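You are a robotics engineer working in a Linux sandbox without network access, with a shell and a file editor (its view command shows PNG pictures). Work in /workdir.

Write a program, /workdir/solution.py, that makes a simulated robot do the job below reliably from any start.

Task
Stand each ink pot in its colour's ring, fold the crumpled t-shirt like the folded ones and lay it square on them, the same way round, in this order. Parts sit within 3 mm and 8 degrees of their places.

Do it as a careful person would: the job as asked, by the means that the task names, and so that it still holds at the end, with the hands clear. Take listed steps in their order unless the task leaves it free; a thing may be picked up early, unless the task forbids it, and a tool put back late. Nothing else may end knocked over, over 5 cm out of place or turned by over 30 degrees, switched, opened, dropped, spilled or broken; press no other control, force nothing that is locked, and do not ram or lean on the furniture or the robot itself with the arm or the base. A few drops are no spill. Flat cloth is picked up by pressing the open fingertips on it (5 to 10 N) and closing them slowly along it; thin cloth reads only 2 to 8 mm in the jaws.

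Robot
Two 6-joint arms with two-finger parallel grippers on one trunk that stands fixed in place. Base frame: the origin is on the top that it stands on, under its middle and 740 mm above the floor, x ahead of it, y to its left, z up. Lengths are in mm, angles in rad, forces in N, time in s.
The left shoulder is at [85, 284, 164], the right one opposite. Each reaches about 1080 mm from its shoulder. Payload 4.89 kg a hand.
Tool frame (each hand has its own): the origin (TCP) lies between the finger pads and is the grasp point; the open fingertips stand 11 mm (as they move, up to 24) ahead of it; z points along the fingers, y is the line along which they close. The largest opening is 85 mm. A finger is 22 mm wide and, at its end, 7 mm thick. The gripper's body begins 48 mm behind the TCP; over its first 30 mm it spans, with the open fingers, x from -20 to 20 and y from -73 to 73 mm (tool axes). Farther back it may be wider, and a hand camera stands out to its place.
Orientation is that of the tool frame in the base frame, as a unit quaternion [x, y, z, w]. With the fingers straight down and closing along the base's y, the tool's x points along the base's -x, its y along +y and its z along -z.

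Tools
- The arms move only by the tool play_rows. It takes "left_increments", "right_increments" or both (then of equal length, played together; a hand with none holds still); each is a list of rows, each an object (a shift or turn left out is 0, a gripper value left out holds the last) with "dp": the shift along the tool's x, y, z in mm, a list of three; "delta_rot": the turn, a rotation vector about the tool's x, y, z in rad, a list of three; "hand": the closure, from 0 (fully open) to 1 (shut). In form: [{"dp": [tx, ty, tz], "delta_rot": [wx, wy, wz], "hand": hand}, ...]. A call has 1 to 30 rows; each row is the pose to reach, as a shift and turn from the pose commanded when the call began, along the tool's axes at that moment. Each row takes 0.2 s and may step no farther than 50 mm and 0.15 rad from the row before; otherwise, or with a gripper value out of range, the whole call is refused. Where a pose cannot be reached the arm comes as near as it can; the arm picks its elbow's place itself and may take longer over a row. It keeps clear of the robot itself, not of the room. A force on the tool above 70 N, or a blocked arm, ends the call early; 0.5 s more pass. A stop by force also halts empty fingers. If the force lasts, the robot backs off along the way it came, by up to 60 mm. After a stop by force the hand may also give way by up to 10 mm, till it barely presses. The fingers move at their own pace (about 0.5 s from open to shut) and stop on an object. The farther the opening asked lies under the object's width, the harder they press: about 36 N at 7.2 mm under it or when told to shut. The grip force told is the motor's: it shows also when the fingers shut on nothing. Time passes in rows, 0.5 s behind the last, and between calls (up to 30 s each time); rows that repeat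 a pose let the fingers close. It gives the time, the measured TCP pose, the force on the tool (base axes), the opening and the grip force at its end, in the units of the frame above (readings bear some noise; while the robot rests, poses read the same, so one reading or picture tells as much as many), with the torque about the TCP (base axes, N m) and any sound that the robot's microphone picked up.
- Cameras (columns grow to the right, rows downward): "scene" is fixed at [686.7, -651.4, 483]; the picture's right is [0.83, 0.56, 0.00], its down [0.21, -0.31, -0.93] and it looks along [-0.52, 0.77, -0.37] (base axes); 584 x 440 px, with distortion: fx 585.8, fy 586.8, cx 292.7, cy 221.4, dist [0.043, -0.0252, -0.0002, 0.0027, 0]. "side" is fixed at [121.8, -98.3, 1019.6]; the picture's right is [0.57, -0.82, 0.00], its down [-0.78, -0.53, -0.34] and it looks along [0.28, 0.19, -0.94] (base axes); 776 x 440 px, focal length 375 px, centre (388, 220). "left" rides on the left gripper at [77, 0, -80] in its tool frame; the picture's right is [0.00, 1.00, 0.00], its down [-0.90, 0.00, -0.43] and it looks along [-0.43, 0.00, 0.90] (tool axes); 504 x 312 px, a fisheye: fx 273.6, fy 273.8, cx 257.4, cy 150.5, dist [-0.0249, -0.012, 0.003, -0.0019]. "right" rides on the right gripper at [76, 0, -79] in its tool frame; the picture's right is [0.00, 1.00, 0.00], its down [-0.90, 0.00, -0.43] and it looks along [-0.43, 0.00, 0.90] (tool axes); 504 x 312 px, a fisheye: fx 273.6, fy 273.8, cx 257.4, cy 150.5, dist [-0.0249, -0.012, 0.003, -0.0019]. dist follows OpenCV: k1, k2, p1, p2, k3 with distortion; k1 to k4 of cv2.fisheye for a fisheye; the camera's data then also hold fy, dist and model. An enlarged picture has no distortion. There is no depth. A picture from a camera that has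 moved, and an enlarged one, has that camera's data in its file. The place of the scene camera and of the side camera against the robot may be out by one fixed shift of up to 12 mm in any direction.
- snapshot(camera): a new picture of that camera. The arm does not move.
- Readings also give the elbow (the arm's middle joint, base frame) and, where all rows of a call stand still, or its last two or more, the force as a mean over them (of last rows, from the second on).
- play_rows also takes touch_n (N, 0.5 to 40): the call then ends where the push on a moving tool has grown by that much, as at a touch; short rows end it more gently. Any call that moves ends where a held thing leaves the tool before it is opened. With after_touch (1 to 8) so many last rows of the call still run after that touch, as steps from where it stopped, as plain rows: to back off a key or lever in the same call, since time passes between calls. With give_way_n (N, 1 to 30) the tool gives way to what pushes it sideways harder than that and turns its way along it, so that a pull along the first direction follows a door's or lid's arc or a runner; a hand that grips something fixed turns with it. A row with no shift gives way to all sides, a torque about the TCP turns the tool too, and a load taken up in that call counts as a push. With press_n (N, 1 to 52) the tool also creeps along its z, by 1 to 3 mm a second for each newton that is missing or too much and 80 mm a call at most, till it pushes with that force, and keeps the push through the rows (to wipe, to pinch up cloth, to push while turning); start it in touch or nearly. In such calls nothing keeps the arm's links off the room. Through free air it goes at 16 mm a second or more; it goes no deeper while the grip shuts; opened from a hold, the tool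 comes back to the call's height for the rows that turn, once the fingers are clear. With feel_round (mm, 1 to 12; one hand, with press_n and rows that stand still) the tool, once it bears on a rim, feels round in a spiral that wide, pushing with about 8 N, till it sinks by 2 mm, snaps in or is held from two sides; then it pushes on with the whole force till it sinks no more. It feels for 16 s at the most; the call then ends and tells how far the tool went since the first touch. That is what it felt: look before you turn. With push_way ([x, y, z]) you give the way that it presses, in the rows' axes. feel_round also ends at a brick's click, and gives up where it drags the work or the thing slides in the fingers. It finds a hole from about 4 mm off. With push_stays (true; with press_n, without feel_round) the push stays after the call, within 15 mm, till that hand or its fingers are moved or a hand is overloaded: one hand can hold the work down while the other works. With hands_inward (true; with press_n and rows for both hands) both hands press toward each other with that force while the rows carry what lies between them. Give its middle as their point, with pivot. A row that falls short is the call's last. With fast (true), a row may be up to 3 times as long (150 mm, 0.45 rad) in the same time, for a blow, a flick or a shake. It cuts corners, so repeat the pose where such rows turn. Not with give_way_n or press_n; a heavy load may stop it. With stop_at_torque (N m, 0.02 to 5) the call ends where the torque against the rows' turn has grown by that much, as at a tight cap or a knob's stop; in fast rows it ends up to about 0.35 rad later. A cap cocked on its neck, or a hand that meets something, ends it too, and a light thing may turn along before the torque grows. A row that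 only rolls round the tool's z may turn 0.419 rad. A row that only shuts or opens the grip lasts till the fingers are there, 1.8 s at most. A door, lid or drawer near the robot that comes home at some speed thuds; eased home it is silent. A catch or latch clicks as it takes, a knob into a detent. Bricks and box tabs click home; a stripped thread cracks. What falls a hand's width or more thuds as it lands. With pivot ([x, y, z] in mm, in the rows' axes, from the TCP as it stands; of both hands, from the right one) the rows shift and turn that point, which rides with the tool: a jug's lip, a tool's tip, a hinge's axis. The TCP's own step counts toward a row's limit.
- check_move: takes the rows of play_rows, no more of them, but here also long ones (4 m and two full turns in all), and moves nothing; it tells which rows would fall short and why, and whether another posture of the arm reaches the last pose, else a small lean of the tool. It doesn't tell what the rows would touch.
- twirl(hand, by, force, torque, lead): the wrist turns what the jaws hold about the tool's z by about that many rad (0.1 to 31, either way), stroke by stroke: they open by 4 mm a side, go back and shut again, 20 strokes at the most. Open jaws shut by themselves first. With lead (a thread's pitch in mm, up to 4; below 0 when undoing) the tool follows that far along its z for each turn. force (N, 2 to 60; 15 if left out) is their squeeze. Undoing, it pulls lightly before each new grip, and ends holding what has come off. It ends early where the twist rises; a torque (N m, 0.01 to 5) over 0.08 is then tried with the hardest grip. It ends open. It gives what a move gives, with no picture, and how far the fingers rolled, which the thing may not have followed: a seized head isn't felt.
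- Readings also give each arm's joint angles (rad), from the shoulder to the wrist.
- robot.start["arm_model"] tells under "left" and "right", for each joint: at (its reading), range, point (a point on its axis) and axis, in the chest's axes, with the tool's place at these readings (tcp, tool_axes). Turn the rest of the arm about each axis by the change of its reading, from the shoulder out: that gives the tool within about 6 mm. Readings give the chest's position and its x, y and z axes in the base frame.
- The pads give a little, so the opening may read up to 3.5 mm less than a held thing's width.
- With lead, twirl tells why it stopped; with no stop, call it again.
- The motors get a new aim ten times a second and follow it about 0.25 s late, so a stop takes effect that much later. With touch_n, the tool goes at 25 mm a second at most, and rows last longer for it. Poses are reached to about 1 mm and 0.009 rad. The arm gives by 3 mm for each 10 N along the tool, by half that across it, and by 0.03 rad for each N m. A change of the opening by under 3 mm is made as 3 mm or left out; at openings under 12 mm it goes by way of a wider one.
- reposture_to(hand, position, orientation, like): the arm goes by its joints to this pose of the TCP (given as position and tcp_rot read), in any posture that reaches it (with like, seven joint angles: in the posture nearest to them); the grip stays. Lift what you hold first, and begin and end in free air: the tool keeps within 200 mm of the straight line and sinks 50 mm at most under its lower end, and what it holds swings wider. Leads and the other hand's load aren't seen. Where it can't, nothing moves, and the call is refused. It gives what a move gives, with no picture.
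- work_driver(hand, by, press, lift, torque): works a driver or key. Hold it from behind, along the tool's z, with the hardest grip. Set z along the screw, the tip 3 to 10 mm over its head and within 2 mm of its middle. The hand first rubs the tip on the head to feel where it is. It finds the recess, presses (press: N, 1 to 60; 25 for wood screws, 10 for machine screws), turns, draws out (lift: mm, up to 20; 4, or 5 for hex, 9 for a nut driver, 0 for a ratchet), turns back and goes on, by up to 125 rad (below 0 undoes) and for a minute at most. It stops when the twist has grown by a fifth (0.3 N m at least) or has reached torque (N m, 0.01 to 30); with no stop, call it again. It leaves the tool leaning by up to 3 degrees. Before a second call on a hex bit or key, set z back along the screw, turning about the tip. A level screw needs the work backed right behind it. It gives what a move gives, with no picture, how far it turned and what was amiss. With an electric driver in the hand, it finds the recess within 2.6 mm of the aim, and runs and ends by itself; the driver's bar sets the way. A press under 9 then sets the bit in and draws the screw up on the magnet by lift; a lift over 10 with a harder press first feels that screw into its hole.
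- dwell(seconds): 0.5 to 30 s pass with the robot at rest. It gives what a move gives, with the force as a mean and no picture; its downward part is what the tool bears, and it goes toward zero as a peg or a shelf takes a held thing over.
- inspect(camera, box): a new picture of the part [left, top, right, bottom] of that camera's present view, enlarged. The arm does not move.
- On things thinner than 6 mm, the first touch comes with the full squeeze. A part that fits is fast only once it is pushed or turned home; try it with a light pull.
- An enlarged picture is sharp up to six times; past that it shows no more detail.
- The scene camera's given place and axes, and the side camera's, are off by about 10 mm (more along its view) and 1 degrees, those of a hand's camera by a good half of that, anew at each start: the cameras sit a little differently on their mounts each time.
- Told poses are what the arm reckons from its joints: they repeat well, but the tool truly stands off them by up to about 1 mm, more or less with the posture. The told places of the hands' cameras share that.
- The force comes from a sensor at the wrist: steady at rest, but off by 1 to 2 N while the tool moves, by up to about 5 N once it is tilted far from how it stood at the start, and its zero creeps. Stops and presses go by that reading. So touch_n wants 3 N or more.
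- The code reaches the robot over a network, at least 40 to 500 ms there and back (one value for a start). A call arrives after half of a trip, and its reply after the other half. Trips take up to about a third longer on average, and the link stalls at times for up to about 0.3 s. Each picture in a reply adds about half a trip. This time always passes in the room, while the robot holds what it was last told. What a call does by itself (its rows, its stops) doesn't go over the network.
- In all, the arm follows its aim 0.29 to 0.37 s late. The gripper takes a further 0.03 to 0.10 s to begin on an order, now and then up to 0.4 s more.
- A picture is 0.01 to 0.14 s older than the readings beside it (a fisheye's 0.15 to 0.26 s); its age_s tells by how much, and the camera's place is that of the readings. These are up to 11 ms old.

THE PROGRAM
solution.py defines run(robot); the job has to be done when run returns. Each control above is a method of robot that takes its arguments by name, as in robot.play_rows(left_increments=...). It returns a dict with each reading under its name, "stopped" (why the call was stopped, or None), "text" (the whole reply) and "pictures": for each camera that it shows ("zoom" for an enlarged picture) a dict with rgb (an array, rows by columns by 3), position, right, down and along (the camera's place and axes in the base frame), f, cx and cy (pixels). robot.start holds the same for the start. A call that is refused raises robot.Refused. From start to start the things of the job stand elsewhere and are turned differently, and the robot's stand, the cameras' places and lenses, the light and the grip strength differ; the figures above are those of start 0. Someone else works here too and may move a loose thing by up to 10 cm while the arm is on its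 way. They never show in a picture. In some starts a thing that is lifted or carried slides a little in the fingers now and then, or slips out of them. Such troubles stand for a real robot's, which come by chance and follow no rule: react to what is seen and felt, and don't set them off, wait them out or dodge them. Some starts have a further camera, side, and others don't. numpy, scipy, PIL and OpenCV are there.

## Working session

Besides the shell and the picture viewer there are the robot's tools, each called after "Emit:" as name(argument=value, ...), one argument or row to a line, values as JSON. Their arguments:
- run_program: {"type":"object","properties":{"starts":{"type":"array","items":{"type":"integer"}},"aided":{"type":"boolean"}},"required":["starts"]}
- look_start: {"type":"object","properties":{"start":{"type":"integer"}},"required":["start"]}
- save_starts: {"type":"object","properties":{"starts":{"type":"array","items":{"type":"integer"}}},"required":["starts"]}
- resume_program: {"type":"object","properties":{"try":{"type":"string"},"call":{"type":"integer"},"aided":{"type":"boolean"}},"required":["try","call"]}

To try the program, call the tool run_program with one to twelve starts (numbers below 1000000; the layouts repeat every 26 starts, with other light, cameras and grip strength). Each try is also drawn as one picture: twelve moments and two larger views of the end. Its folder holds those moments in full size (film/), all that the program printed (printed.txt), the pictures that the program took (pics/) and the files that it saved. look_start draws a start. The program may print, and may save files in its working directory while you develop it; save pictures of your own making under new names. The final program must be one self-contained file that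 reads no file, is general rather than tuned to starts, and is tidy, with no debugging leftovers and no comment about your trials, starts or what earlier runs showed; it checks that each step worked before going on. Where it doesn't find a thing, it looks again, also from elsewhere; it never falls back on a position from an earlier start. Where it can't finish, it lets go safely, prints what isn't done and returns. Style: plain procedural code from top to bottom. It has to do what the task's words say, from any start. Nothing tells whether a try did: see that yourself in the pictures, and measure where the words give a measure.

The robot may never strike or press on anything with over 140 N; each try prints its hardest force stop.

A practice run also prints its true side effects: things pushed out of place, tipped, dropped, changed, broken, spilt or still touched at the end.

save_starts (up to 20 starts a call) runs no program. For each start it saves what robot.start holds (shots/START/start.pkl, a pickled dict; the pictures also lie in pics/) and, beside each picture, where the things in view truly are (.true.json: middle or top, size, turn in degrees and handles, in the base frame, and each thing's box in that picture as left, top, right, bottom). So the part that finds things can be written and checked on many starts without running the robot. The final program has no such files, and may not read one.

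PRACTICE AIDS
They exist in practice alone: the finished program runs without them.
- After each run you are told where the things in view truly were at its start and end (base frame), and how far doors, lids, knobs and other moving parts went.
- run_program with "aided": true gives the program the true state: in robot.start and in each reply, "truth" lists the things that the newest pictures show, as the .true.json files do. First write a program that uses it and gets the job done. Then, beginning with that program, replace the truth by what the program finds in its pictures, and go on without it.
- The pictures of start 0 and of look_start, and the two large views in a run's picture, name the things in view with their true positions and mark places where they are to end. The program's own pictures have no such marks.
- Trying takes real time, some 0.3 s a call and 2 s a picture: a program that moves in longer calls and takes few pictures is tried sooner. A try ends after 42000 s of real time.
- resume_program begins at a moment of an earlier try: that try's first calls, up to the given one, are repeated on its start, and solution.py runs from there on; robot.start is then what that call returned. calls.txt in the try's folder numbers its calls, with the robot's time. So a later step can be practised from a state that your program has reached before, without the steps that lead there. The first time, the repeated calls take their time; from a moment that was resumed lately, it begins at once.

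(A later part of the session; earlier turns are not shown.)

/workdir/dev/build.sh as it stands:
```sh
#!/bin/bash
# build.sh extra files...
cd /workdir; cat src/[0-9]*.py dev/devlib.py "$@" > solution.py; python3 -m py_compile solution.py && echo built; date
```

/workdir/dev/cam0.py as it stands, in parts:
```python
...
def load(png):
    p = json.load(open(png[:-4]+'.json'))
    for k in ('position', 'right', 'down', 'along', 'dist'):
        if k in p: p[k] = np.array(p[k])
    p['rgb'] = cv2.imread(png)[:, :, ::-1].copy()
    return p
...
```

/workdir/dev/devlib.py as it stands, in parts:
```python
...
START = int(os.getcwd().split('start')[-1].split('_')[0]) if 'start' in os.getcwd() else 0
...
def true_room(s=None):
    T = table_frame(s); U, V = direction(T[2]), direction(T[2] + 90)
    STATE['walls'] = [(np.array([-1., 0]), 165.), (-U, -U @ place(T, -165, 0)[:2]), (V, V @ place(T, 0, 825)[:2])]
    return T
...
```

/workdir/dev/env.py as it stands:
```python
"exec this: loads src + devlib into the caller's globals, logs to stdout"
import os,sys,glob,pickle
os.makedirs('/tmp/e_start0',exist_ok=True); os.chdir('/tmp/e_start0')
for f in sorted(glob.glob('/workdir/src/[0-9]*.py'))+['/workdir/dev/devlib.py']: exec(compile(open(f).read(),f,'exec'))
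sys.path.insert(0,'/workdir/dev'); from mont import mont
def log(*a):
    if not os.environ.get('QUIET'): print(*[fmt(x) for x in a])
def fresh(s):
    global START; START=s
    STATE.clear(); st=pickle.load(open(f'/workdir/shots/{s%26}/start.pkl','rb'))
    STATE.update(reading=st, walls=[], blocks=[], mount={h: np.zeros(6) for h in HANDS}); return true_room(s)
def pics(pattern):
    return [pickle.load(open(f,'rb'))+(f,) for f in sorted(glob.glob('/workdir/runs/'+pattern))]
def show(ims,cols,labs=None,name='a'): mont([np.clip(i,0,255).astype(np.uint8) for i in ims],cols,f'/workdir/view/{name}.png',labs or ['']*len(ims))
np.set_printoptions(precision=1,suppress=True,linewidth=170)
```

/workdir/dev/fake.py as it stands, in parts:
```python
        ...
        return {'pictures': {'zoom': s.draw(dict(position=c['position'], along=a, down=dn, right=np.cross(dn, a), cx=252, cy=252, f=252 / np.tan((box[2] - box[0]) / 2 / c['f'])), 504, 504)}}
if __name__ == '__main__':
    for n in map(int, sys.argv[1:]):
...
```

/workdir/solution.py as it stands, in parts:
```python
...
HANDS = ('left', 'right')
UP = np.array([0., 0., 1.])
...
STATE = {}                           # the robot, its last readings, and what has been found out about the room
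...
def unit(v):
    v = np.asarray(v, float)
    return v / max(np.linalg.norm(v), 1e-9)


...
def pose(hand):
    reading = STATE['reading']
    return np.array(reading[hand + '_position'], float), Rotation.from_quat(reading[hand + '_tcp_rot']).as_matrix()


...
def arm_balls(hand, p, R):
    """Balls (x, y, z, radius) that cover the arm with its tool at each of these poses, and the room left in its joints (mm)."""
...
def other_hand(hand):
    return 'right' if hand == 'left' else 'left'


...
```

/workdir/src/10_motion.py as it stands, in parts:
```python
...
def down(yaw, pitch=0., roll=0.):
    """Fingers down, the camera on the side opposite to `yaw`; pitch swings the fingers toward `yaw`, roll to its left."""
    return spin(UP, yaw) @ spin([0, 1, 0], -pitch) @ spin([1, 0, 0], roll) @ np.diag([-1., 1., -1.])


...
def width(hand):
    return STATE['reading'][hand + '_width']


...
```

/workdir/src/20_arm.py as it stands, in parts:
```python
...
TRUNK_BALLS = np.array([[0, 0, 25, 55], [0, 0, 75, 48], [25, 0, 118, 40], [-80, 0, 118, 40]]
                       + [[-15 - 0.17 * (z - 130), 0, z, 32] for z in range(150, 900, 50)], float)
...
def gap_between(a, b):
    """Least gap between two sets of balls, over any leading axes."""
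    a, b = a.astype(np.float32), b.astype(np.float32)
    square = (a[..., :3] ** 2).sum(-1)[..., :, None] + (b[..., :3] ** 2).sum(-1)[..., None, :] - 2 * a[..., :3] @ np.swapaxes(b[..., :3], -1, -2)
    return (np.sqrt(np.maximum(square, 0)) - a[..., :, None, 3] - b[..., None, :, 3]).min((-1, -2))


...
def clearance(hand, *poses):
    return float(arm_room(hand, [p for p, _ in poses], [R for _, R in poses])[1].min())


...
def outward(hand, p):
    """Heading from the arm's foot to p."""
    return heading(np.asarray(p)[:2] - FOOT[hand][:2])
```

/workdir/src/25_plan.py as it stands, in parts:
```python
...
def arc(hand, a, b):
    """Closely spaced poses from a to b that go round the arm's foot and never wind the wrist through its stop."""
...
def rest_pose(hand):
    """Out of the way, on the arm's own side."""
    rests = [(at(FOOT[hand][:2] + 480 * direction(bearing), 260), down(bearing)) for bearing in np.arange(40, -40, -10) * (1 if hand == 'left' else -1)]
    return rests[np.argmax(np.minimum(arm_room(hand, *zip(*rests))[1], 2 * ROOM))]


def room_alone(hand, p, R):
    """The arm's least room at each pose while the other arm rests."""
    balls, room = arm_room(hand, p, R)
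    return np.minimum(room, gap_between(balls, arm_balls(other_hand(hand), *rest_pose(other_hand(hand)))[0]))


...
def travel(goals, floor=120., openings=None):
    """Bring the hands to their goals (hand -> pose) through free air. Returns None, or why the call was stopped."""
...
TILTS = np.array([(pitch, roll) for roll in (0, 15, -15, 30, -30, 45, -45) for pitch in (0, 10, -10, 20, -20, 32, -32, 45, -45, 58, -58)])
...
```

```bash
cd /workdir; python3 - <<'E'
import pickle,glob,numpy as np
np.set_printoptions(precision=2,suppress=True,linewidth=200)
for f in sorted(glob.glob('runs/030_*/short*.pkl')):
    paths,r=pickle.load(open(f,'rb'))
    print('=====',f)
    print(r['text'][:1300])
    for h,p in paths.items():
        print(h,len(p),[np.round(q[0]).astype(int).tolist() for q in p[:30:3]])
E
```

```text
===== runs/030_start0/short29.pkl
time_s: 58.4
left_position: [476.4, 660.6, 260.4]
left_tcp_rot: [-0.259, 0.966, 0.003, -0.001]
left_force: [0.2, 0.2, 0.0]
left_torque: [-0.02, 0.02, 0.01]
left_width: 85.3
left_finger_force: 0.0
left_joint angles: [-0.803, -0.049, 0.0, 1.841, 1.794, 1.576, -0.279]
left_elbow: [51.0, 400.0, 588.9]
right_position: [411.8, -158.0, 131.8]
right_tcp_rot: [-0.022, 1.0, 0.001, -0.002]
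right_force: [-0.4, 0.4, 0.4]
right_torque: [-0.06, -0.05, 0.0]
right_width: 0.0
right_finger_force: 26.8
right_joint angles: [0.328, -0.023, 0.0, 2.173, 2.147, 1.569, 0.286]
right_elbow: [48.9, -416.0, 589.0]
left joints allow a turn about the tool's z of: [2.793, -3.316]
right joints allow a turn about the tool's z of: [2.618, -3.316]
chest position: [0.0, 0.1, 164.1]
chest axes: [[1.0, 0.0, 0.0], [0.0, 1.0, 0.0], [0.0, 0.0, 1.0]]
stopped in row 6 (right hand): the held thing left the tool; the commanded pose is now the measured one
left 6 [[475, 660, 260], [476, 660, 260]]
right 6 [[257, -72, 88], [360, -118, 125]]
===== runs/030_start17/short88.pkl
time_s: 227.6
left_position: [234.5, 370.7, 132.8]
left_tcp_rot: [-0.342, 0.859, -0.141, -0.353]
left_force: [1.5, 0.5, -1.3]
left_torque: [-0.12, 0.16, -0.06]
left_width: 4.8
left_finger_force: 24.6
left_joint angles: [-0.677, -0.333, 0.0, 2.412, 1.3, 1.513, 0.056]
left_elbow: [-44.0, 327.3, 566.0]
left hand out of reach, approached as far as the arm can: row 4 (row 4: the arm would meet the robot's body; short by 17.0 mm and 0.0 rad)
right_position: [423.7, 151.5, 147.1]
right_tcp_rot: [-0.308, 0.951, -0.004, 0.0]
right_force: [0.0, 0.1, -0.3]
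right_torque: [-0.02, 0.01, -0.06]
right_width: 5.1
right_finger_force: 25.2
right_joint angles: [0.808, 0.496, 0.0, 1.463, 1.957, 1.578, 0.18]
right_elbow: [194.9, -268.9, 538.0]
left joints allow a turn about the tool's z of: [0.524, 0.0]
right joints allow a turn about the tool's z of: [2.793, -3.142]
chest position: [0.2, 0.1, 164.0]
chest axes: [[1.0, 0.0, 0.0], [0.0, 1.0, 0.0], [0.0, 0.0, 1.0]]
left 20 [[247, 342, 70], [233, 378, 148], [215, 390, 245], [199, 391, 350], [259, 419, 389], [364, 453, 394], [479, 472, 399]]
right 20 [[389, 166, 69], [425, 151, 148], [435, 137, 244], [434, 123, 349], [443, 98, 388], [449, 76, 393], [445, 71, 398]]
===== runs/030_start17/short93.pkl
time_s: 232.9
left_position: [235.0, 369.9, 131.6]
left_tcp_rot: [-0.343, 0.859, -0.141, -0.352]
left_force: [1.0, 0.7, -1.6]
left_torque: [-0.2, 0.25, -0.06]
left_width: 37.6
left_finger_force: 0.1
left_joint angles: [-0.675, -0.332, 0.0, 2.414, 1.306, 1.511, 0.058]
left_elbow: [-43.8, 327.9, 566.0]
left hand out of reach, approached as far as the arm can: row 1 (row 1: the arm would meet the robot's body; short by 13.0 mm and 0.0 rad)
right_position: [423.7, 151.3, 144.8]
right_tcp_rot: [-0.309, 0.951, -0.003, 0.001]
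right_force: [0.4, -0.7, 0.2]
right_torque: [0.1, 0.06, -0.02]
right_width: 38.1
right_finger_force: 0.1
right_joint angles: [0.806, 0.497, 0.0, 1.468, 1.963, 1.578, 0.18]
right_elbow: [195.1, -269.0, 538.0]
left joints allow a turn about the tool's z of: [0.349, 0.0]
right joints allow a turn about the tool's z of: [2.793, -3.142]
chest position: [0.2, 0.1, 164.0]
chest axes: [[1.0, 0.0, 0.0], [0.0, 1.0, 0.0], [0.0, 0.0, 1.0]]
left 1 [[235, 370, 145]]
right 1 [[424, 151, 144]]
===== runs/030_start23/short18.pkl
time_s: 40.6
left_position: [223.1, -225.8, 117.8]
left_tcp_rot: [0.743, 0.64, 0.017, 0.193]
left_force: [-0.2, -0.6, 0.6]
left_torque: [0.1, 0.0, 0.03]
left_width: 48.4
left_finger_force: 0.0
left_joint angles: [1.176, 0.424, 0.0, 1.822, 2.608, 1.721, -0.571]
left_elbow: [121.0, 255.9, 551.0]
left hand out of reach, approached as far as the arm can: row 6 (row 6: the arm would meet the other arm; short by 21.0 mm and 0.14 rad)
right_position: [427.4, -728.3, 259.8]
right_tcp_rot: [0.344, 0.939, 0.003, 0.001]
right_force: [0.2, 0.2, 0.4]
right_torque: [0.0, 0.03, 0.0]
right_width: 85.2
right_finger_force: 0.0
right_joint angles: [-0.984, -0.052, 0.0, 1.845, 1.792, 1.566, -0.283]
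right_elbow: [54.1, -398.0, 588.2]
left joints allow a turn about the tool's z of: [0.0, 0.0]
right joints allow a turn about the tool's z of: [3.316, -2.618]
chest position: [-0.1, -0.0, 164.0]
chest axes: [[1.0, 0.0, 0.0], [0.0, 1.0, 0.0], [0.0, 0.0, 1.0]]
left 12 [[288, -237, 113], [238, -229, 116], [185, -217, 120], [129, -202, 123]]
right 12 [[428, -728, 260], [428, -728, 260], [428, -728, 260], [428, -728, 260]]
===== runs/030_start23/short19.pkl
time_s: 41.7
left_position: [223.2, -225.8, 117.7]
left_tcp_rot: [0.743, 0.64, 0.017, 0.193]
left_force: [-0.4, -0.7, 0.6]
left_torque: [0.11, -0.02, 0.04]
left_width: 48.4
left_finger_force: 0.1
left_joint angles: [1.176, 0.424, 0.0, 1.822, 2.606, 1.721, -0.571]
left_elbow: [121.0, 255.9, 551.0]
left hand out of reach, approached as far as the arm can: row 1 (row 1: the arm would meet the other arm; short by 35.0 mm and 0.035 rad)
right_position: [427.5, -728.3, 259.8]
right_tcp_rot: [0.344, 0.939, 0.003, 0.001]
right_force: [0.1, 0.3, 0.4]
right_torque: [-0.02, 0.02, 0.0]
right_width: 85.2
right_finger_force: 0.1
right_joint angles: [-0.984, -0.052, 0.0, 1.845, 1.792, 1.566, -0.283]
right_elbow: [54.1, -398.0, 588.2]
left joints allow a turn about the tool's z of: [0.0, 0.0]
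right joints allow a turn about the tool's z of: [3.316, 0.0]
chest position: [-0.1, -0.0, 164.0]
chest axes: [[1.0, 0.0, 0.0], [0.0, 1.0, 0.0], [0.0, 0.0, 1.0]]
left 8 [[218, -225, 152], [160, -211, 152], [101, -195, 152]]
right 8 [[427, -728, 260], [428, -728, 260], [428, -729, 260]]
===== runs/030_start23/short67.pkl
time_s: 172.8
left_position: [270.3, -278.5, 81.6]
left_tcp_rot: [0.972, -0.175, -0.154, -0.027]
left_force: [0.7, -0.6, 0.6]
left_torque: [0.09, 0.08, -0.04]
left_width: 48.7
left_finger_force: 0.2
left_joint angles: [1.028, 0.778, 0.0, 1.131, 1.662, 1.377, -2.494]
left_elbow: [207.9, 161.0, 467.2]
left hand out of reach, approached as far as the arm can: row 3 (row 3: the arm would meet the other arm; short by 40.0 mm and 0.0 rad)
right_position: [428.4, -728.1, 260.2]
right_tcp_rot: [0.34, 0.94, -0.002, 0.002]
right_force: [0.3, 0.2, 0.0]
right_torque: [-0.02, 0.04, -0.03]
right_width: 48.4
right_finger_force: 0.1
right_joint angles: [-0.979, -0.052, 0.0, 1.847, 1.799, 1.571, -0.284]
right_elbow: [53.0, -398.1, 588.1]
left joints allow a turn about the tool's z of: [0.0, -0.175]
chest position: [-0.1, -0.0, 164.0]
chest axes: [[1.0, 0.0, 0.0], [0.0, 1.0, 0.0], [0.0, 0.0, 1.0]]
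left 3 [[274, -279, 47]]
===== runs/030_start6/short126.pkl
time_s: 289.4
left_position: [283.6, 479.8, 112.2]
left_tcp_rot: [0.781, 0.598, -0.165, 0.069]
left_force: [0.7, -1.6, 0.9]
left_torque: [0.21, 0.06, -0.05]
left_width: 3.2
left_finger_force: 25.6
left_joint angles: [-0.934, -0.433, 0.0, 2.47, 1.681, 1.529, -2.777]
left_elbow: [-41.1, 271.9, 550.0]
left hand out of reach, approached as far as the arm can: row 3 (row 3: the arm would meet the other arm; short by 9.0 mm and 0.035 rad)
right_position: [211.7, 203.1, 99.3]
right_tcp_rot: [-0.613, 0.787, 0.04, 0.053]
right_force: [0.1, 0.1, 0.2]
right_torque: [-0.03, -0.03, -0.01]
right_width: 3.2
right_finger_force: 25.3
right_joint angles: [1.112, 0.422, 0.0, 1.761, 2.314, 1.545, -0.209]
right_elbow: [131.2, -261.2, 552.0]
right hand out of reach, approached as far as the arm can: row 3 (row 3: the arm would meet the other arm; short by 20.0 mm and 0.052 rad)
left joints allow a turn about the tool's z of: [0.175, -5.76]
right joints allow a turn about the tool's z of: [0.349, 0.0]
chest position: [-0.0, 0.0, 164.0]
chest axes: [[1.0, 0.0, 0.0], [0.0, 1.0, 0.0], [0.0, 0.0, 1.0]]
left 47 [[280, 482, 57], [288, 479, 156], [293, 477, 258], [308, 474, 356], [335, 461, 444], [319, 437, 474], [299, 408, 473], [278, 366, 476], [263, 316, 478], [320, 382, 473]]
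right 47 [[209, 203, 57], [213, 207, 154], [218, 206, 256], [232, 202, 354], [261, 195, 444], [322, 163, 475], [372, 144, 476], [419, 135, 478], [460, 136, 479], [514, 199, 469]]
===== runs/030_start6/short130.pkl
time_s: 295.3
left_position: [283.6, 479.9, 120.3]
left_tcp_rot: [0.782, 0.598, -0.164, 0.069]
left_force: [0.2, -1.4, 0.7]
left_torque: [0.19, 0.01, -0.02]
left_width: 38.0
left_finger_force: 0.0
left_joint angles: [-0.934, -0.447, 0.0, 2.454, 1.651, 1.529, -2.775]
left_elbow: [-44.1, 267.9, 547.0]
left hand out of reach, approached as far as the arm can: row 1 (row 1: the arm would meet the other arm; short by 25.0 mm and 0.0 rad)
right_position: [211.3, 202.8, 109.1]
right_tcp_rot: [-0.613, 0.787, 0.04, 0.053]
right_force: [0.5, -0.4, 0.6]
right_torque: [0.05, 0.08, 0.0]
right_width: 38.0
right_finger_force: 0.0
right_joint angles: [1.112, 0.41, 0.0, 1.751, 2.29, 1.545, -0.209]
right_elbow: [129.0, -264.9, 554.0]
right hand out of reach, approached as far as the arm can: row 1 (row 1: the arm would meet the other arm; short by 25.0 mm and 0.0 rad)
left joints allow a turn about the tool's z of: [0.175, -5.76]
right joints allow a turn about the tool's z of: [0.175, 0.0]
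chest position: [-0.0, 0.0, 164.0]
chest axes: [[1.0, 0.0, 0.0], [0.0, 1.0, 0.0], [0.0, 0.0, 1.0]]
left 1 [[284, 480, 145]]
right 1 [[212, 203, 134]]
```

```bash
cd /workdir; ls runs/027_start0 runs/027_start1 runs/028_start*| head -70; grep -l "would meet" runs/*/log.txt runs/*/printed.txt runs/*/calls.txt 2>/dev/null; cat dev/x*.py | grep -n "check_move" 
```

```text
runs/027_start0:
calls.txt
film
film.png
log.txt
pics
printed.txt
solution.py

runs/027_start1:
calls.txt
film
film.png
log.txt
pics
printed.txt
solution.py

runs/028_start0:
log.txt
pics
printed.txt
solution.py

runs/028_start2:
log.txt
pics
printed.txt
solution.py

runs/028_start9:
calls.txt
film
film.png
hits.pkl
log.txt
pics
printed.txt
solution.py
runs/027_start1/log.txt
runs/028_start0/log.txt
runs/028_start2/log.txt
runs/028_start9/log.txt
runs/030_start6/log.txt
183:    return STATE['robot'].check_move(**arguments)
```

```bash
cd /workdir; wc runs/028_start*/log.txt runs/027*/log.txt; tail -60 runs/028_start9/solution.py; head -c 2500 runs/028_start9/log.txt; echo; head -c 2500 runs/027_start1/log.txt
```

```text
   19   327  1808 runs/028_start0/log.txt
   50   926  5413 runs/028_start2/log.txt
  100  1460  7151 runs/028_start9/log.txt
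   31   414  2352 runs/027_start0/log.txt
   23   301  1667 runs/027_start1/log.txt
  223  3428 18391 total
    travel({h: (G[h][0][0] + 50 * UP, G[h][0][1]) for h in G}, 90, {h: op for h in G})
    todo = list(G)
    for attempt in range(3):
        S = {h: G[h][0] for h in todo}
        move({h: [way(p + 10 * UP, R, op + 6 * attempt, step=40), way(p - (deep + attempt) * UP, R, step=6), way(p + (1.5 - deep - attempt) * UP, R, 0)] for h, (p, R) in S.items()})
        todo = [h for h in G if width(h) < 1]
        if not todo: return G
        move({h: [way(pose(h)[0] + 25 * UP, pose(h)[1], op + 6)] for h in todo})
    for h in G: dev_zoom(h, [120, 20, 400, 230], 'miss')
    raise GiveUp('missed')
def carry(G, first=1, last=None, step=30, **kw):
    return move({h: [way(p, R, step=step) for p, R in G[h][first:last]] for h in G}, **kw)
def shirt_frame(t):
    hem = t['own_corners'][:2, :2].mean(0); neck = t['neck'][:2]; U = unit(neck - hem); V = np.array([-U[1], U[0]])
    F = lambda u, v, z=0.: at(neck + u * U + v * V, z); inv = lambda p: np.array([(p[:2] - neck) @ U, (p[:2] - neck) @ V])
    q = np.array([inv(p) for p in t['own_corners']]); log('uv', q)
    hems = sorted(q[:2], key=lambda a: -a[1]); tips = sorted(q[2:], key=lambda a: -a[1])
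    return F, heading(U), dict(zip((1, -1), hems)), dict(zip((1, -1), tips))

def note_picture(p):
    STATE['ncall'] = STATE.get('ncall', 0) + 1
    os.makedirs('my', exist_ok=True); STATE['nkeep'] = STATE.get('nkeep', 0) + 1
    n = f"my/{STATE['nkeep']:03d}_{STATE.get('tag', 'pic')}"
    cv2.imwrite(n + '.png', p['rgb'][:, :, ::-1])
    d = {k: v for k, v in p.items() if k in ('position','right','down','along','f','fy','cx','cy','dist','model','hand','tool','told')}; d['opening'] = width(p['hand'])
    json.dump(d, open(n + '.json', 'w'), default=lambda a: a.tolist())
    log('  pic', n, 'call', STATE['ncall'])
import re
def check(paths):
    arguments = {}
    for hand, path in paths.items():
        p0, R0 = pose(hand)
        arguments[hand + '_increments'] = [{'dp': (R0.T @ (p - p0)).tolist(), 'delta_rot': Rotation.from_matrix(R0.T @ R).as_rotvec().tolist()} for p, R in path]
    return STATE['robot'].check_move(**arguments)
def run(robot):
    begin(robot); true_frame(); rng = np.random.default_rng(START); out = []
    x, yc = {1: (250, 140), 2: (380, -450), 9: (330, 150)}.get(START % 26, (330, 100))
    side = STATE['turn'][:, 1]
    for n in range(8):
        still = HANDS[n % 2]; mover = other_hand(still); s = 1 if still == 'left' else -1
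        def draw(h, p):
            while True:
                R = down(outward(h, p) + rng.uniform(-130, 130), rng.uniform(-25, 25) * (rng.random() < .6), rng.uniform(-20, 20) * (rng.random() < .4))
                if clearance(h, p, R) > 15: return R
        p = at([x + rng.uniform(-60, 60), yc + rng.uniform(-60, 60)], 160)
        for k in range(50):
            R = draw(still, p); q = p - s * 380 * side; R2 = draw(mover, q)
            if gap_between(arm_balls(still, p, R)[0][0], arm_balls(mover, q, R2)[0][0]) > 60: break
        travel({still: (p, R), mover: (q, R2)}, 160, {h: (4, 40)[n // 2 % 2] for h in HANDS})
        for k in range(14):
            d = spin(UP, rng.uniform(-50, 50)) @ (-s * side); R3 = draw(mover, p + 200 * d); ds = np.arange(330, 40, -10)
            path = [(p + t * d, R3) for t in ds]
            if clearance(mover, np.array([a for a, _ in path]), np.array([b for _, b in path])) < 8: continue
            text = check({mover: path})['text']; m = re.search(r'\(row (\d+): ([^;]*); short by ([\d.]+)', text)
            if not m or int(m[1]) == 1: continue
            i = int(m[1]) - 1; A = balls_now(still); B = arm_balls(mover, *path[i])[0][0]
            D = np.linalg.norm(A[:, None, :3] - B[None, :, :3], axis=2) - A[:, None, 3] - B[None, :, 3]
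            log('HIT', still, int(ds[i]), m[2], m[3], 'gap', D.min(), [int(v) for v in np.unravel_index(D.argmin(), D.shape)])
            out.append((still, pose(still), path, i, m[2], float(m[3]), width(still), STATE['turn'], STATE['shift']))
    pickle.dump(out, open('hits.pkl', 'wb'))
   travel room 82.9
  #1 t=4.2 real=11 rows=17  l:[374, 124, 160] err=0.3 F=[0.1, 0.1, 0.5] w=3.3 g=0.0 r:[643, -145, 160] err=0.5 F=[-0.2, 0.4, -0.2] w=4.0 g=0.0  
HIT left 80 the arm would meet the other arm 9.0 gap -30.4 [22, 22]
HIT left 70 the arm would meet the other arm 12.0 gap -39.4 [22, 22]
HIT left 50 the arm would meet the other arm 13.0 gap -55.4 [24, 20]
HIT left 70 the arm would meet the other arm 5.0 gap -49.8 [20, 24]
HIT left 50 the arm would meet the other arm 4.0 gap -27.4 [22, 22]
HIT left 110 the arm would meet the other arm 9.0 gap -35.0 [24, 24]
HIT left 140 the arm would meet the other arm 8.0 gap -43.1 [22, 23]
HIT left 50 the arm would meet the other arm 12.0 gap -56.0 [20, 24]
HIT left 60 the arm would meet the other arm 8.0 gap -42.6 [22, 21]
HIT left 70 the arm would meet the other arm 10.0 gap -47.1 [22, 21]
HIT left 70 the arm would meet the other arm 11.0 gap -34.3 [17, 17]
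   travel room 63.0
  #2 t=10.8 real=34 rows=16  l:[89, 459, 159] err=1.1 F=[0.6, 0.3, 0.0] w=3.3 g=0.1 r:[358, 191, 161] err=1.1 F=[-0.1, 0.8, 0.3] w=4.0 g=0.0  
HIT right 70 the arm would meet the other arm 10.0 gap -48.7 [21, 22]
HIT right 100 the arm would meet the other arm 4.0 gap -38.2 [20, 24]
HIT right 130 the arm would meet the other arm 4.0 gap -21.8 [17, 17]
HIT right 70 the arm would meet the other arm 9.0 gap -60.7 [20, 24]
HIT right 90 the arm would meet the other arm 11.0 gap -32.7 [21, 22]
HIT right 90 the arm would meet the other arm 4.0 gap -26.5 [17, 17]
HIT right 60 the arm would meet the other arm 10.0 gap -57.7 [21, 22]
HIT right 200 the arm would meet the other arm 12.0 gap -23.6 [18, 16]
HIT right 180 the arm would meet the other arm 7.0 gap -17.4 [17, 16]
HIT right 80 the arm would meet the other arm 11.0 gap -33.1 [17, 17]
HIT right 60 the arm would meet the other arm 12.0 gap -63.1 [20, 24]
HIT right 70 the arm would meet the other arm 13.0 gap -41.8 [21, 21]
   travel room 38.0
  #3 t=16.7 real=54 rows=12  l:[284, 124, 160] err=0.7 F=[0.1, 0.6, 0.0] w=40.3 g=0.1 r:[554, -145, 159] err=1.2 F=[-0.0, 1.3, 0.2] w=39.9 g=0.1  
HIT left 60 the arm would meet the other arm 10.0 gap -48.2 [19, 24]
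HIT left 110 the arm would meet the other arm 10.0 gap -26.0 [17, 17]
HIT left 100 the arm would meet the other arm 8.0 gap -29.6 [17, 17]
HIT left 120 the arm would meet the other arm 11.0 gap -29.0 [17, 17]
HIT left 100 the arm would meet the other arm 6.0 gap -26.4 [20, 24]
HIT left 120 the arm would meet the other arm 4.0 gap -26.6 [20,
skip 90 -90 0
skip 90 -90 12
skip 90 -90 12
   travel room 77.3
  #1 t=4.1 real=13 rows=17  l:[250, 290, 150] err=0.5 F=[0.2, -0.1, 0.3] w=3.6 g=0.1 r:[249, -10, 150] err=0.8 F=[-0.1, -0.0, 0.5] w=4.8 g=0.0  
CFG -90 90 0 4 model zero at 180 every row is in reach
['stopped', 'text', 'every row is in reach', 'pictures'] {'stopped': None, 'text': 'every row is in reach', 'every row is in reach': '', 'pictures': {}}
   travel room 84.3
  #2 t=5.3 real=17 rows=2  l:[249, 290, 150] err=0.7 F=[0.4, -0.4, -0.1] w=3.6 g=0.1 r:[250, -10, 150] err=0.5 F=[-0.3, -0.7, -0.2] w=4.8 g=0.0  
CFG -90 90 12 4 model zero at 129 every row is in reach
   travel room 77.3
  #3 t=8.6 real=27 rows=12  l:[250, 290, 150] err=0.6 F=[0.3, 0.3, -0.1] w=3.6 g=0.0 r:[250, -10, 149] err=0.7 F=[-0.2, -0.4, 0.3] w=4.8 g=0.1  
CFG 0 0 0 4 model zero at 159 right hand would fall short: row 19 (row 19: the arm would meet the other arm; short by 4.0 mm and 0.0 rad; another posture of the arm reaches the last pose)
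   travel room 77.3
  #4 t=9.6 real=31 rows=1  l:[250, 290, 150] err=0.6 F=[0.2, -0.2, -0.3] w=39.6 g=0.0 r:[250, -9, 150] err=0.8 F=[0.1, -0.6, 0.1] w=39.6 g=0.1  
CFG 0 0 0 40 model zero at 159 every row is in reach
   travel room 75.0
  #5 t=11.4 real=36 rows=2  l:[249, 289, 151] err=1.3 F=[-0.1, -0.3, -0.4] w=3.6 g=0.0 r:[250, -10, 149] err=0.9 F=[-0.6, -1.3, 0.3] w=3.6 g=0.0  
CFG 0 0 12 4 model zero at 93 every row is in reach
skip -90 -90 12
   travel room 70.1
  #6 t=14.6 real=47 rows=12  l:[250, 290, 149] err=0.9 F=[0.1, 0.1, -0.1] w=3.6 g=0.1 r:[250, -10, 150] err=0.5 F=[-0.4, -1.0, -0.3] w=3.6 g=0.0  
CFG -90 90 25 4 model zero at 71 every row is in reach
```

```bash
cd /workdir; cat > dev/caps.py <<'E'
exec(open('/workdir/dev/env.py').read())
def joints(hand,p,R):
    b=arm_balls(hand,p,R)[0][0][:,:3]
    base,shoulder,elbow,wrist=b[1],b[2],b[5],b[17]; across=(shoulder-base)/138; fe=b[14]+10*across
    return base,across,elbow,fe,wrist
def caps(hand,p,R):
    base,a,e,fe,w=joints(hand,p,R); up=unit(e-base); fo=unit(fe-e); z=R[:,2]; link=unit(w-(fe+133.5*a))
    return dict(foot=(base-100*UP,base+20*UP,60),sh=(base+38*a,base+158*a,60),upper=(base+138*a,base+138*a+400*up,50),elbow=(e+27*a,e+147*a,55),
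      fore=(e+7*a+10*fo,e+7*a+390*fo,38),w1=(fe-13*a,fe+127*a,40),w2=(w-110*link,w+10*link,40),w3=(w-20*z,w+60*z,40),fl=(w+80*z,w+100*z,40),
      hand=(p-140*z,p-75*z,38),cam=(p+R@[83,0,-92],p+R@[83,0,-92.1],15))
def sd(a,b):
    t=np.linspace(0,1,60)[:,None]; A=a[0]+t*(a[1]-a[0]); B=b[0]+t*(b[1]-b[0])
    return np.linalg.norm(A[:,None]-B[None],axis=2).min()-a[2]-b[2]
def pairs(A,B,n=3,skip=lambda i,j:False):
    return sorted([(round(sd(A[i],B[j]),1),i,j) for i in A for j in B if not skip(i,j)])[:n]
if __name__=='__main__':
    fresh(9)
    H=pickle.load(open('/workdir/runs/028_start9/hits.pkl','rb'))
    for still,ps,path,i,why,short,wd,turn,shift in H:
        mover=other_hand(still); best=None
        tb=lambda P:(turn.T@(P[0]-shift) if 0 else turn@P[0]+shift, turn@P[1])
        tb2=lambda P:(turn.T@(P[0]-shift), turn.T@P[1])
        if best is None:
            S=tb2(ps); d=unit(path[0][0]-path[1][0]); M=tb2((path[i][0]+short*d,path[i][1]))
        print(still,short,np.round(S[0]),pairs(caps(still,*S),caps(mover,*M),2))
    for f in sorted(glob.glob('/workdir/runs/030_*/short*.pkl')):
        paths,r=pickle.load(open(f,'rb')); STATE['reading']=r
        C={h:caps(h,*pose(h)) for h in HANDS}; names=list(C['left'])
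        print(f[-25:],pairs(C['left'],C['right']),'self',pairs(C['left'],C['left'],3,lambda i,j:names.index(j)-names.index(i)<3))
E
python3 dev/caps.py; grep -n "def pose" -A8 runs/028_start9/solution.py
```

```text
left 9.0 [424. 107. 160.] [(np.float64(-9.1), 'w2', 'w2'), (np.float64(-1.6), 'w3', 'w2')]
left 12.0 [424. 107. 160.] [(np.float64(-7.9), 'w2', 'w2'), (np.float64(-7.0), 'w3', 'w2')]
left 13.0 [424. 107. 160.] [(np.float64(-7.7), 'w2', 'w2'), (np.float64(-2.1), 'hand', 'hand')]
left 5.0 [424. 107. 160.] [(np.float64(-8.8), 'w2', 'w2'), (np.float64(-2.3), 'w3', 'w2')]
left 4.0 [424. 107. 160.] [(np.float64(-8.5), 'w2', 'w2'), (np.float64(-6.2), 'hand', 'hand')]
left 9.0 [424. 107. 160.] [(np.float64(-5.3), 'w2', 'w3'), (np.float64(-4.9), 'w2', 'w2')]
left 8.0 [424. 107. 160.] [(np.float64(-9.1), 'w2', 'w2'), (np.float64(-5.4), 'hand', 'cam')]
left 12.0 [424. 107. 160.] [(np.float64(-7.4), 'hand', 'hand'), (np.float64(-6.6), 'w2', 'w2')]
left 8.0 [424. 107. 160.] [(np.float64(-10.3), 'w2', 'w2'), (np.float64(-6.5), 'w3', 'w2')]
left 10.0 [424. 107. 160.] [(np.float64(-10.4), 'w2', 'w2'), (np.float64(-6.5), 'w2', 'w3')]
left 11.0 [424. 107. 160.] [(np.float64(-8.2), 'w2', 'w2'), (np.float64(-8.2), 'w2', 'w3')]
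right 10.0 [460. 166. 161.] [(np.float64(-7.4), 'w2', 'w2'), (np.float64(-7.1), 'w2', 'w3')]
right 4.0 [460. 166. 161.] [(np.float64(-6.4), 'w2', 'w2'), (np.float64(-5.3), 'w2', 'w3')]
right 4.0 [460. 166. 161.] [(np.float64(-4.8), 'w2', 'w3'), (np.float64(-1.5), 'w2', 'w2')]
right 9.0 [460. 166. 161.] [(np.float64(-7.3), 'w2', 'w2'), (np.float64(-7.2), 'w2', 'w3')]
right 11.0 [460. 166. 161.] [(np.float64(-7.0), 'w2', 'w2'), (np.float64(-6.3), 'w2', 'w3')]
right 4.0 [460. 166. 161.] [(np.float64(-7.1), 'w2', 'w2'), (np.float64(-3.9), 'w2', 'w3')]
right 10.0 [460. 166. 161.] [(np.float64(-5.3), 'w2', 'w2'), (np.float64(-5.3), 'w2', 'w3')]
right 12.0 [460. 166. 161.] [(np.float64(-3.1), 'w3', 'w2'), (np.float64(-0.4), 'w2', 'w2')]
right 7.0 [460. 166. 161.] [(np.float64(-3.6), 'w2', 'w2'), (np.float64(6.0), 'w3', 'w2')]
right 11.0 [460. 166. 161.] [(np.float64(-6.3), 'w2', 'w2'), (np.float64(-5.2), 'w2', 'w3')]
right 12.0 [460. 166. 161.] [(np.float64(-8.8), 'w2', 'w2'), (np.float64(-5.7), 'w2', 'w3')]
right 13.0 [460. 166. 161.] [(np.float64(-7.9), 'w2', 'w2'), (np.float64(-3.2), 'w3', 'w2')]
left 10.0 [360. 170. 160.] [(np.float64(-2.4), 'w2', 'w2'), (np.float64(-1.5), 'hand', 'hand')]
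left 10.0 [360. 170. 160.] [(np.float64(-5.1), 'w2', 'w2'), (np.float64(-4.9), 'w2', 'w3')]
left 8.0 [360. 170. 160.] [(np.float64(-8.5), 'w3', 'w2'), (np.float64(-7.5), 'w2', 'w2')]
left 11.0 [360. 170. 160.] [(np.float64(-4.0), 'w2', 'w2'), (np.float64(-1.2), 'w2', 'w3')]
left 6.0 [360. 170. 160.] [(np.float64(-10.3), 'w2', 'w2'), (np.float64(-5.1), 'cam', 'hand')]
left 4.0 [360. 170. 160.] [(np.float64(-10.2), 'hand', 'cam'), (np.float64(-1.6), 'w2', 'w2')]
left 6.0 [360. 170. 160.] [(np.float64(-6.4), 'w2', 'w2'), (np.float64(-2.7), 'w3', 'w2')]
left 6.0 [360. 170. 160.] [(np.float64(-7.4), 'w3', 'w2'), (np.float64(-6.4), 'w2', 'w2')]
left 5.0 [360. 170. 160.] [(np.float64(-6.2), 'w2', 'w2'), (np.float64(-1.7), 'w2', 'w3')]
left 5.0 [360. 170. 160.] [(np.float64(-23.5), 'cam', 'hand'), (np.float64(-9.7), 'w2', 'w2')]
left 10.0 [360. 170. 160.] [(np.float64(-40.1), 'cam', 'hand'), (np.float64(-6.5), 'cam', 'fl')]
right 6.0 [456. 140. 158.] [(np.float64(-6.9), 'hand', 'cam'), (np.float64(-2.8), 'w2', 'w3')]
right 12.0 [456. 140. 158.] [(np.float64(-14.4), 'cam', 'hand'), (np.float64(-13.0), 'hand', 'hand')]
right 11.0 [456. 140. 158.] [(np.float64(0.8), 'w3', 'w2'), (np.float64(1.9), 'w2', 'w2')]
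right 6.0 [456. 140. 158.] [(np.float64(-40.1), 'cam', 'hand'), (np.float64(-9.1), 'w2', 'w2')]
right 4.0 [456. 140. 158.] [(np.float64(3.8), 'w2', 'w2'), (np.float64(4.2), 'w3', 'w3')]
right 5.0 [456. 140. 158.] [(np.float64(-3.3), 'w3', 'w3'), (np.float64(-2.8), 'fl', 'fl')]
right 8.0 [456. 140. 158.] [(np.float64(-47.0), 'cam', 'hand'), (np.float64(-7.2), 'w2', 'w2')]
right 5.0 [456. 140. 158.] [(np.float64(1.5), 'w2', 'w3'), (np.float64(2.7), 'w2', 'w2')]
right 4.0 [456. 140. 158.] [(np.float64(-3.9), 'w2', 'w3'), (np.float64(-3.8), 'w2', 'w2')]
right 6.0 [456. 140. 158.] [(np.float64(-20.3), 'cam', 'hand'), (np.float64(-4.7), 'w2', 'w2')]
right 6.0 [456. 140. 158.] [(np.float64(-1.8), 'w2', 'w2'), (np.float64(1.1), 'w3', 'w2')]
left 10.0 [428. 197. 160.] [(np.float64(-9.9), 'hand', 'cam'), (np.float64(-4.1), 'w2', 'w3')]
left 11.0 [428. 197. 160.] [(np.float64(-5.1), 'w2', 'w2'), (np.float64(-5.1), 'w3', 'w2')]
left 6.0 [428. 197. 160.] [(np.float64(-8.6), 'w2', 'w2'), (np.float64(0.3), 'w2', 'w3')]
left 4.0 [428. 197. 160.] [(np.float64(-8.2), 'w2', 'w2'), (np.float64(0.6), 'w2', 'w3')]
left 8.0 [428. 197. 160.] [(np.float64(-12.5), 'hand', 'hand'), (np.float64(-10.2), 'fl', 'fl')]
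left 11.0 [428. 197. 160.] [(np.float64(-7.8), 'w2', 'w2'), (np.float64(-5.2), 'w3', 'w2')]
left 5.0 [428. 197. 160.] [(np.float64(-6.0), 'hand', 'hand'), (np.float64(-4.5), 'fl', 'fl')]
right 10.0 [435. 143. 159.] [(np.float64(-37.9), 'hand', 'cam'), (np.float64(-5.7), 'w2', 'w2')]
right 11.0 [435. 143. 159.] [(np.float64(-6.6), 'w2', 'w2'), (np.float64(1.9), 'w2', 'w1')]
right 11.0 [435. 143. 159.] [(np.float64(-9.0), 'w2', 'w2'), (np.float64(-0.9), 'w3', 'w2')]
right 10.0 [435. 143. 159.] [(np.float64(-7.3), 'w2', 'w2'), (np.float64(0.3), 'w3', 'w2')]
right 4.0 [435. 143. 159.] [(np.float64(-6.9), 'w2', 'w2'), (np.float64(0.4), 'w2', 'w3')]
right 9.0 [435. 143. 159.] [(np.float64(-7.3), 'w2', 'w2'), (np.float64(0.3), 'w3', 'w2')]
right 5.0 [435. 143. 159.] [(np.float64(-7.9), 'w2', 'w2'), (np.float64(-0.3), 'w3', 'w2')]
right 12.0 [435. 143. 159.] [(np.float64(-27.1), 'hand', 'cam'), (np.float64(-8.1), 'w2', 'w2')]
left 10.0 [411. 125. 160.] [(np.float64(-10.1), 'w2', 'w2'), (np.float64(-6.3), 'w2', 'w3')]
left 13.0 [411. 125. 160.] [(np.float64(-8.4), 'w2', 'w2'), (np.float64(-0.2), 'w2', 'w3')]
left 13.0 [411. 125. 160.] [(np.float64(-9.2), 'w2', 'w2'), (np.float64(-6.9), 'w3', 'w2')]
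left 12.0 [411. 125. 160.] [(np.float64(-8.7), 'w2', 'w2'), (np.float64(-3.0), 'w2', 'w3')]
left 4.0 [411. 125. 160.] [(np.float64(-8.4), 'w2', 'w2'), (np.float64(-3.8), 'w3', 'w2')]
left 11.0 [411. 125. 160.] [(np.float64(-10.3), 'w2', 'w2'), (np.float64(-6.6), 'w2', 'w3')]
left 4.0 [411. 125. 160.] [(np.float64(-9.7), 'hand', 'hand'), (np.float64(-7.9), 'fl', 'fl')]
left 9.0 [411. 125. 160.] [(np.float64(1.2), 'w2', 'w2'), (np.float64(1.2), 'w2', 'w3')]
left 4.0 [411. 125. 160.] [(np.float64(-5.4), 'w3', 'w2'), (np.float64(-5.3), 'w2', 'w2')]
left 12.0 [411. 125. 160.] [(np.float64(-9.0), 'w2', 'w2'), (np.float64(-3.6), 'w2', 'w3')]
left 6.0 [411. 125. 160.] [(np.float64(5.0), 'w2', 'w3'), (np.float64(10.5), 'w2', 'w2')]
right 5.0 [479. 158. 160.] [(np.float64(14.9), 'w3', 'w2'), (np.float64(17.3), 'w2', 'w2')]
right 7.0 [479. 158. 160.] [(np.float64(6.2), 'w3', 'w2'), (np.float64(13.0), 'w3', 'w1')]
right 4.0 [479. 158. 160.] [(np.float64(5.0), 'w3', 'w2'), (np.float64(7.4), 'w2', 'w2')]
right 11.0 [479. 158. 160.] [(np.float64(2.5), 'w3', 'w2'), (np.float64(7.5), 'w2', 'w2')]
right 8.0 [479. 158. 160.] [(np.float64(2.3), 'w3', 'w2'), (np.float64(3.4), 'w2', 'w3')]
right 5.0 [479. 158. 160.] [(np.float64(3.2), 'w3', 'w2'), (np.float64(8.0), 'w2', 'w2')]
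right 10.0 [479. 158. 160.] [(np.float64(9.2), 'w3', 'w2'), (np.float64(10.2), 'w2', 'w2')]
right 11.0 [479. 158. 160.] [(np.float64(13.3), 'w2', 'w2'), (np.float64(16.3), 'w3', 'w2')]
right 10.0 [479. 158. 160.] [(np.float64(0.7), 'w3', 'w2'), (np.float64(4.1), 'w2', 'w2')]
right 5.0 [479. 158. 160.] [(np.float64(5.6), 'w3', 'w3'), (np.float64(6.4), 'w3', 'w2')]
right 7.0 [479. 158. 160.] [(np.float64(4.5), 'w3', 'w2'), (np.float64(4.6), 'w3', 'w3')]
right 5.0 [479. 158. 160.] [(np.float64(13.6), 'w2', 'w2'), (np.float64(14.8), 'w3', 'w2')]
right 4.0 [479. 158. 160.] [(np.float64(7.6), 'w3', 'w3'), (np.float64(10.3), 'w2', 'w3')]
ns/030_start0/short29.pkl [(np.float64(425.6), 'sh', 'cam'), (np.float64(429.3), 'sh', 'hand'), (np.float64(437.1), 'sh', 'fl')] self [(np.float64(24.0), 'w2', 'hand'), (np.float64(48.2), 'w1', 'fl'), (np.float64(65.0), 'w1', 'hand')]
s/030_start17/short88.pkl [(np.float64(209.2), 'sh', 'hand'), (np.float64(211.3), 'sh', 'cam'), (np.float64(222.3), 'hand', 'hand')] self [(np.float64(24.0), 'w2', 'hand'), (np.float64(48.5), 'w1', 'fl'), (np.float64(61.4), 'sh', 'hand')]
s/030_start17/short93.pkl [(np.float64(209.0), 'sh', 'hand'), (np.float64(211.0), 'sh', 'cam'), (np.float64(221.6), 'hand', 'hand')] self [(np.float64(24.0), 'w2', 'hand'), (np.float64(48.5), 'w1', 'fl'), (np.float64(61.4), 'sh', 'hand')]
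s/030_start23/short18.pkl [(np.float64(31.1), 'hand', 'sh'), (np.float64(51.5), 'hand', 'upper'), (np.float64(62.2), 'fl', 'upper')] self [(np.float64(24.0), 'w2', 'hand'), (np.float64(47.5), 'w1', 'fl'), (np.float64(64.0), 'w1', 'hand')]
s/030_start23/short19.pkl [(np.float64(31.1), 'hand', 'sh'), (np.float64(51.5), 'hand', 'upper'), (np.float64(62.2), 'fl', 'upper')] self [(np.float64(24.0), 'w2', 'hand'), (np.float64(47.5), 'w1', 'fl'), (np.float64(64.0), 'w1', 'hand')]
s/030_start23/short67.pkl [(np.float64(13.2), 'hand', 'sh'), (np.float64(36.9), 'fl', 'sh'), (np.float64(42.9), 'hand', 'upper')] self [(np.float64(24.0), 'w2', 'hand'), (np.float64(49.0), 'w1', 'fl'), (np.float64(65.9), 'w1', 'hand')]
s/030_start6/short126.pkl [(np.float64(34.9), 'upper', 'w2'), (np.float64(36.4), 'sh', 'hand'), (np.float64(38.2), 'upper', 'w3')] self [(np.float64(24.0), 'w2', 'hand'), (np.float64(48.4), 'w1', 'fl'), (np.float64(65.2), 'w1', 'hand')]
s/030_start6/short130.pkl [(np.float64(33.8), 'upper', 'w2'), (np.float64(36.9), 'upper', 'w3'), (np.float64(37.7), 'sh', 'hand')] self [(np.float64(24.0), 'w2', 'hand'), (np.float64(48.4), 'w1', 'fl'), (np.float64(65.2), 'w1', 'hand')]
57:def pose(hand):
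58-    reading = STATE['reading']
59-    return from_base(reading[hand + '_position']), STATE['turn'] @ Rotation.from_quat(reading[hand + '_tcp_rot']).as_matrix()
60-
61-
62-def width(hand):
63-    return STATE['reading'][hand + '_width']
64-
65-
```

```bash
cd /workdir
cat > dev/probe_gen.py <<'E'
exec(open('/workdir/dev/env.py').read())
import multiprocessing as mp
def parts(hand,P,R,other):
    b,room=arm_balls(hand,P,R)
    return room, np.minimum(gap_between(b[:,15:],b[:,[0,1,2,6,7,8,9]]),gap_between(b[:,2:],TRUNK_BALLS)), gap_between(b,other), b
def gen(seed):
    rng=np.random.default_rng(seed); fresh(0); STATE['blocks']=[]
    def rp(h,lo=20,hi=480):
        p=np.array([rng.uniform(60,560),rng.uniform(-420,650),rng.uniform(lo,hi) if rng.random()<.5 else rng.uniform(lo,lo+120)])
        t=TILTS[rng.integers(len(TILTS))]*rng.choice([0,.5,1]); return p,down(outward(h,p)+rng.uniform(-170,170),*t)
    still=HANDS[seed%2]; mover=other_hand(still)
    for _ in range(5000):
        S=rp(still,170,450)
        if clearance(still,S)>45 and room_alone(still,[S[0]],[S[1]])[0]>45 and abs(S[0][1]-150)<330: break
    O=arm_balls(still,*S)[0]; out=[]; need=dict(self=24,arm=30,free=10)
    for _ in range(60000):
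        if not any(need.values()): break
        p,R=rp(mover); d=unit(rng.normal(size=3)*[1,1,.6]); P=p+np.linspace(0,145,30)[:,None]*d
        if P[:,2].min()<15: continue
        j,s,a,b=parts(mover,P[[0,15,29]],np.tile(R,(3,1,1)),O)
        if j.min()<10 or min(s[0],a[0])<45 or (b[:,2:-1,2]-b[:,2:-1,3]).min()<0: continue
        kind='self' if s[-1]<-20 and a.min()>40 else 'arm' if a[-1]<-30 and s.min()>40 else 'free' if 15<min(s.min(),a.min())<60 else None
        if kind and need[kind]: need[kind]-=1; out.append((kind,P,R))
    return still,S,out
if __name__=='__main__':
    with mp.Pool(4) as pool: G=pool.map(gen,range(18))
    pickle.dump(G,open('/workdir/dev/probes.pkl','wb')); print([(g[0],g[1][0].round(),len(g[2])) for g in G])
E
time python3 dev/probe_gen.py; nproc
cat > dev/probe_run.py <<'E'
def run(robot):
    STATE.update(robot=robot, reading=robot.start, walls=[], blocks=[], edges=[], mount={hand: np.zeros(6) for hand in HANDS}); true_room()
    G = pickle.load(open('/workdir/dev/probes.pkl', 'rb')); out = []
    for n, (still, S, probes) in enumerate(G[(START // 26) % 3::3]):
        mover = other_hand(still); op = (4, 42, 4)[n % 3]
        try: travel({still: S, mover: rest_pose(mover)}, 170, dict.fromkeys(HANDS, op))
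        except GiveUp: continue
        for kind, P, R in probes:
            p0, R0 = pose(mover)
            lead = arc(mover, (p0, R0), (P[0], R))[3:-1:4]
            path = lead + [(p, R) for p in P[:30 - len(lead)]]
            try: text = robot.check_move(**{mover + '_increments': [{'dp': (R0.T @ (p - p0)).tolist(), 'delta_rot': Rotation.from_matrix(R0.T @ Q).as_rotvec().tolist()} for p, Q in path]})['text']
            except robot.Refused as e: text = 'REFUSED ' + str(e)
            out.append((kind, still, pose(still), width(still), path, len(lead), text)); log(kind, text[:200])
        pickle.dump(out, open('hits.pkl', 'wb'))
E
dev/build.sh dev/probe_run.py
```

```text
[('left', array([ 378., -131.,  175.]), 64), ('right', array([474.,  18., 173.]), 64), ('left', array([318., 215., 223.]), 64), ('right', array([ 408., -107.,  443.]), 64), ('left', array([532., 127., 180.]), 64), ('right', array([463., -81., 366.]), 64), ('left', array([397., -67., 185.]), 64), ('right', array([ 308., -155.,  224.]), 64), ('left', array([418., -79., 420.]), 64), ('right', array([358., 216., 217.]), 64), ('left', array([319., -75., 340.]), 64), ('right', array([ 391., -125.,  391.]), 64), ('left', array([456., 288., 194.]), 64), ('right', array([467., 113., 387.]), 64), ('left', array([475., -34., 273.]), 64), ('right', array([419., -50., 443.]), 64), ('left', array([129.,  -8., 220.]), 64), ('right', array([369., 169., 229.]), 64)]
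2
built
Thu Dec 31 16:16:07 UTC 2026
real	0m32.350s
user	0m53.095s
sys	0m0.152s
```

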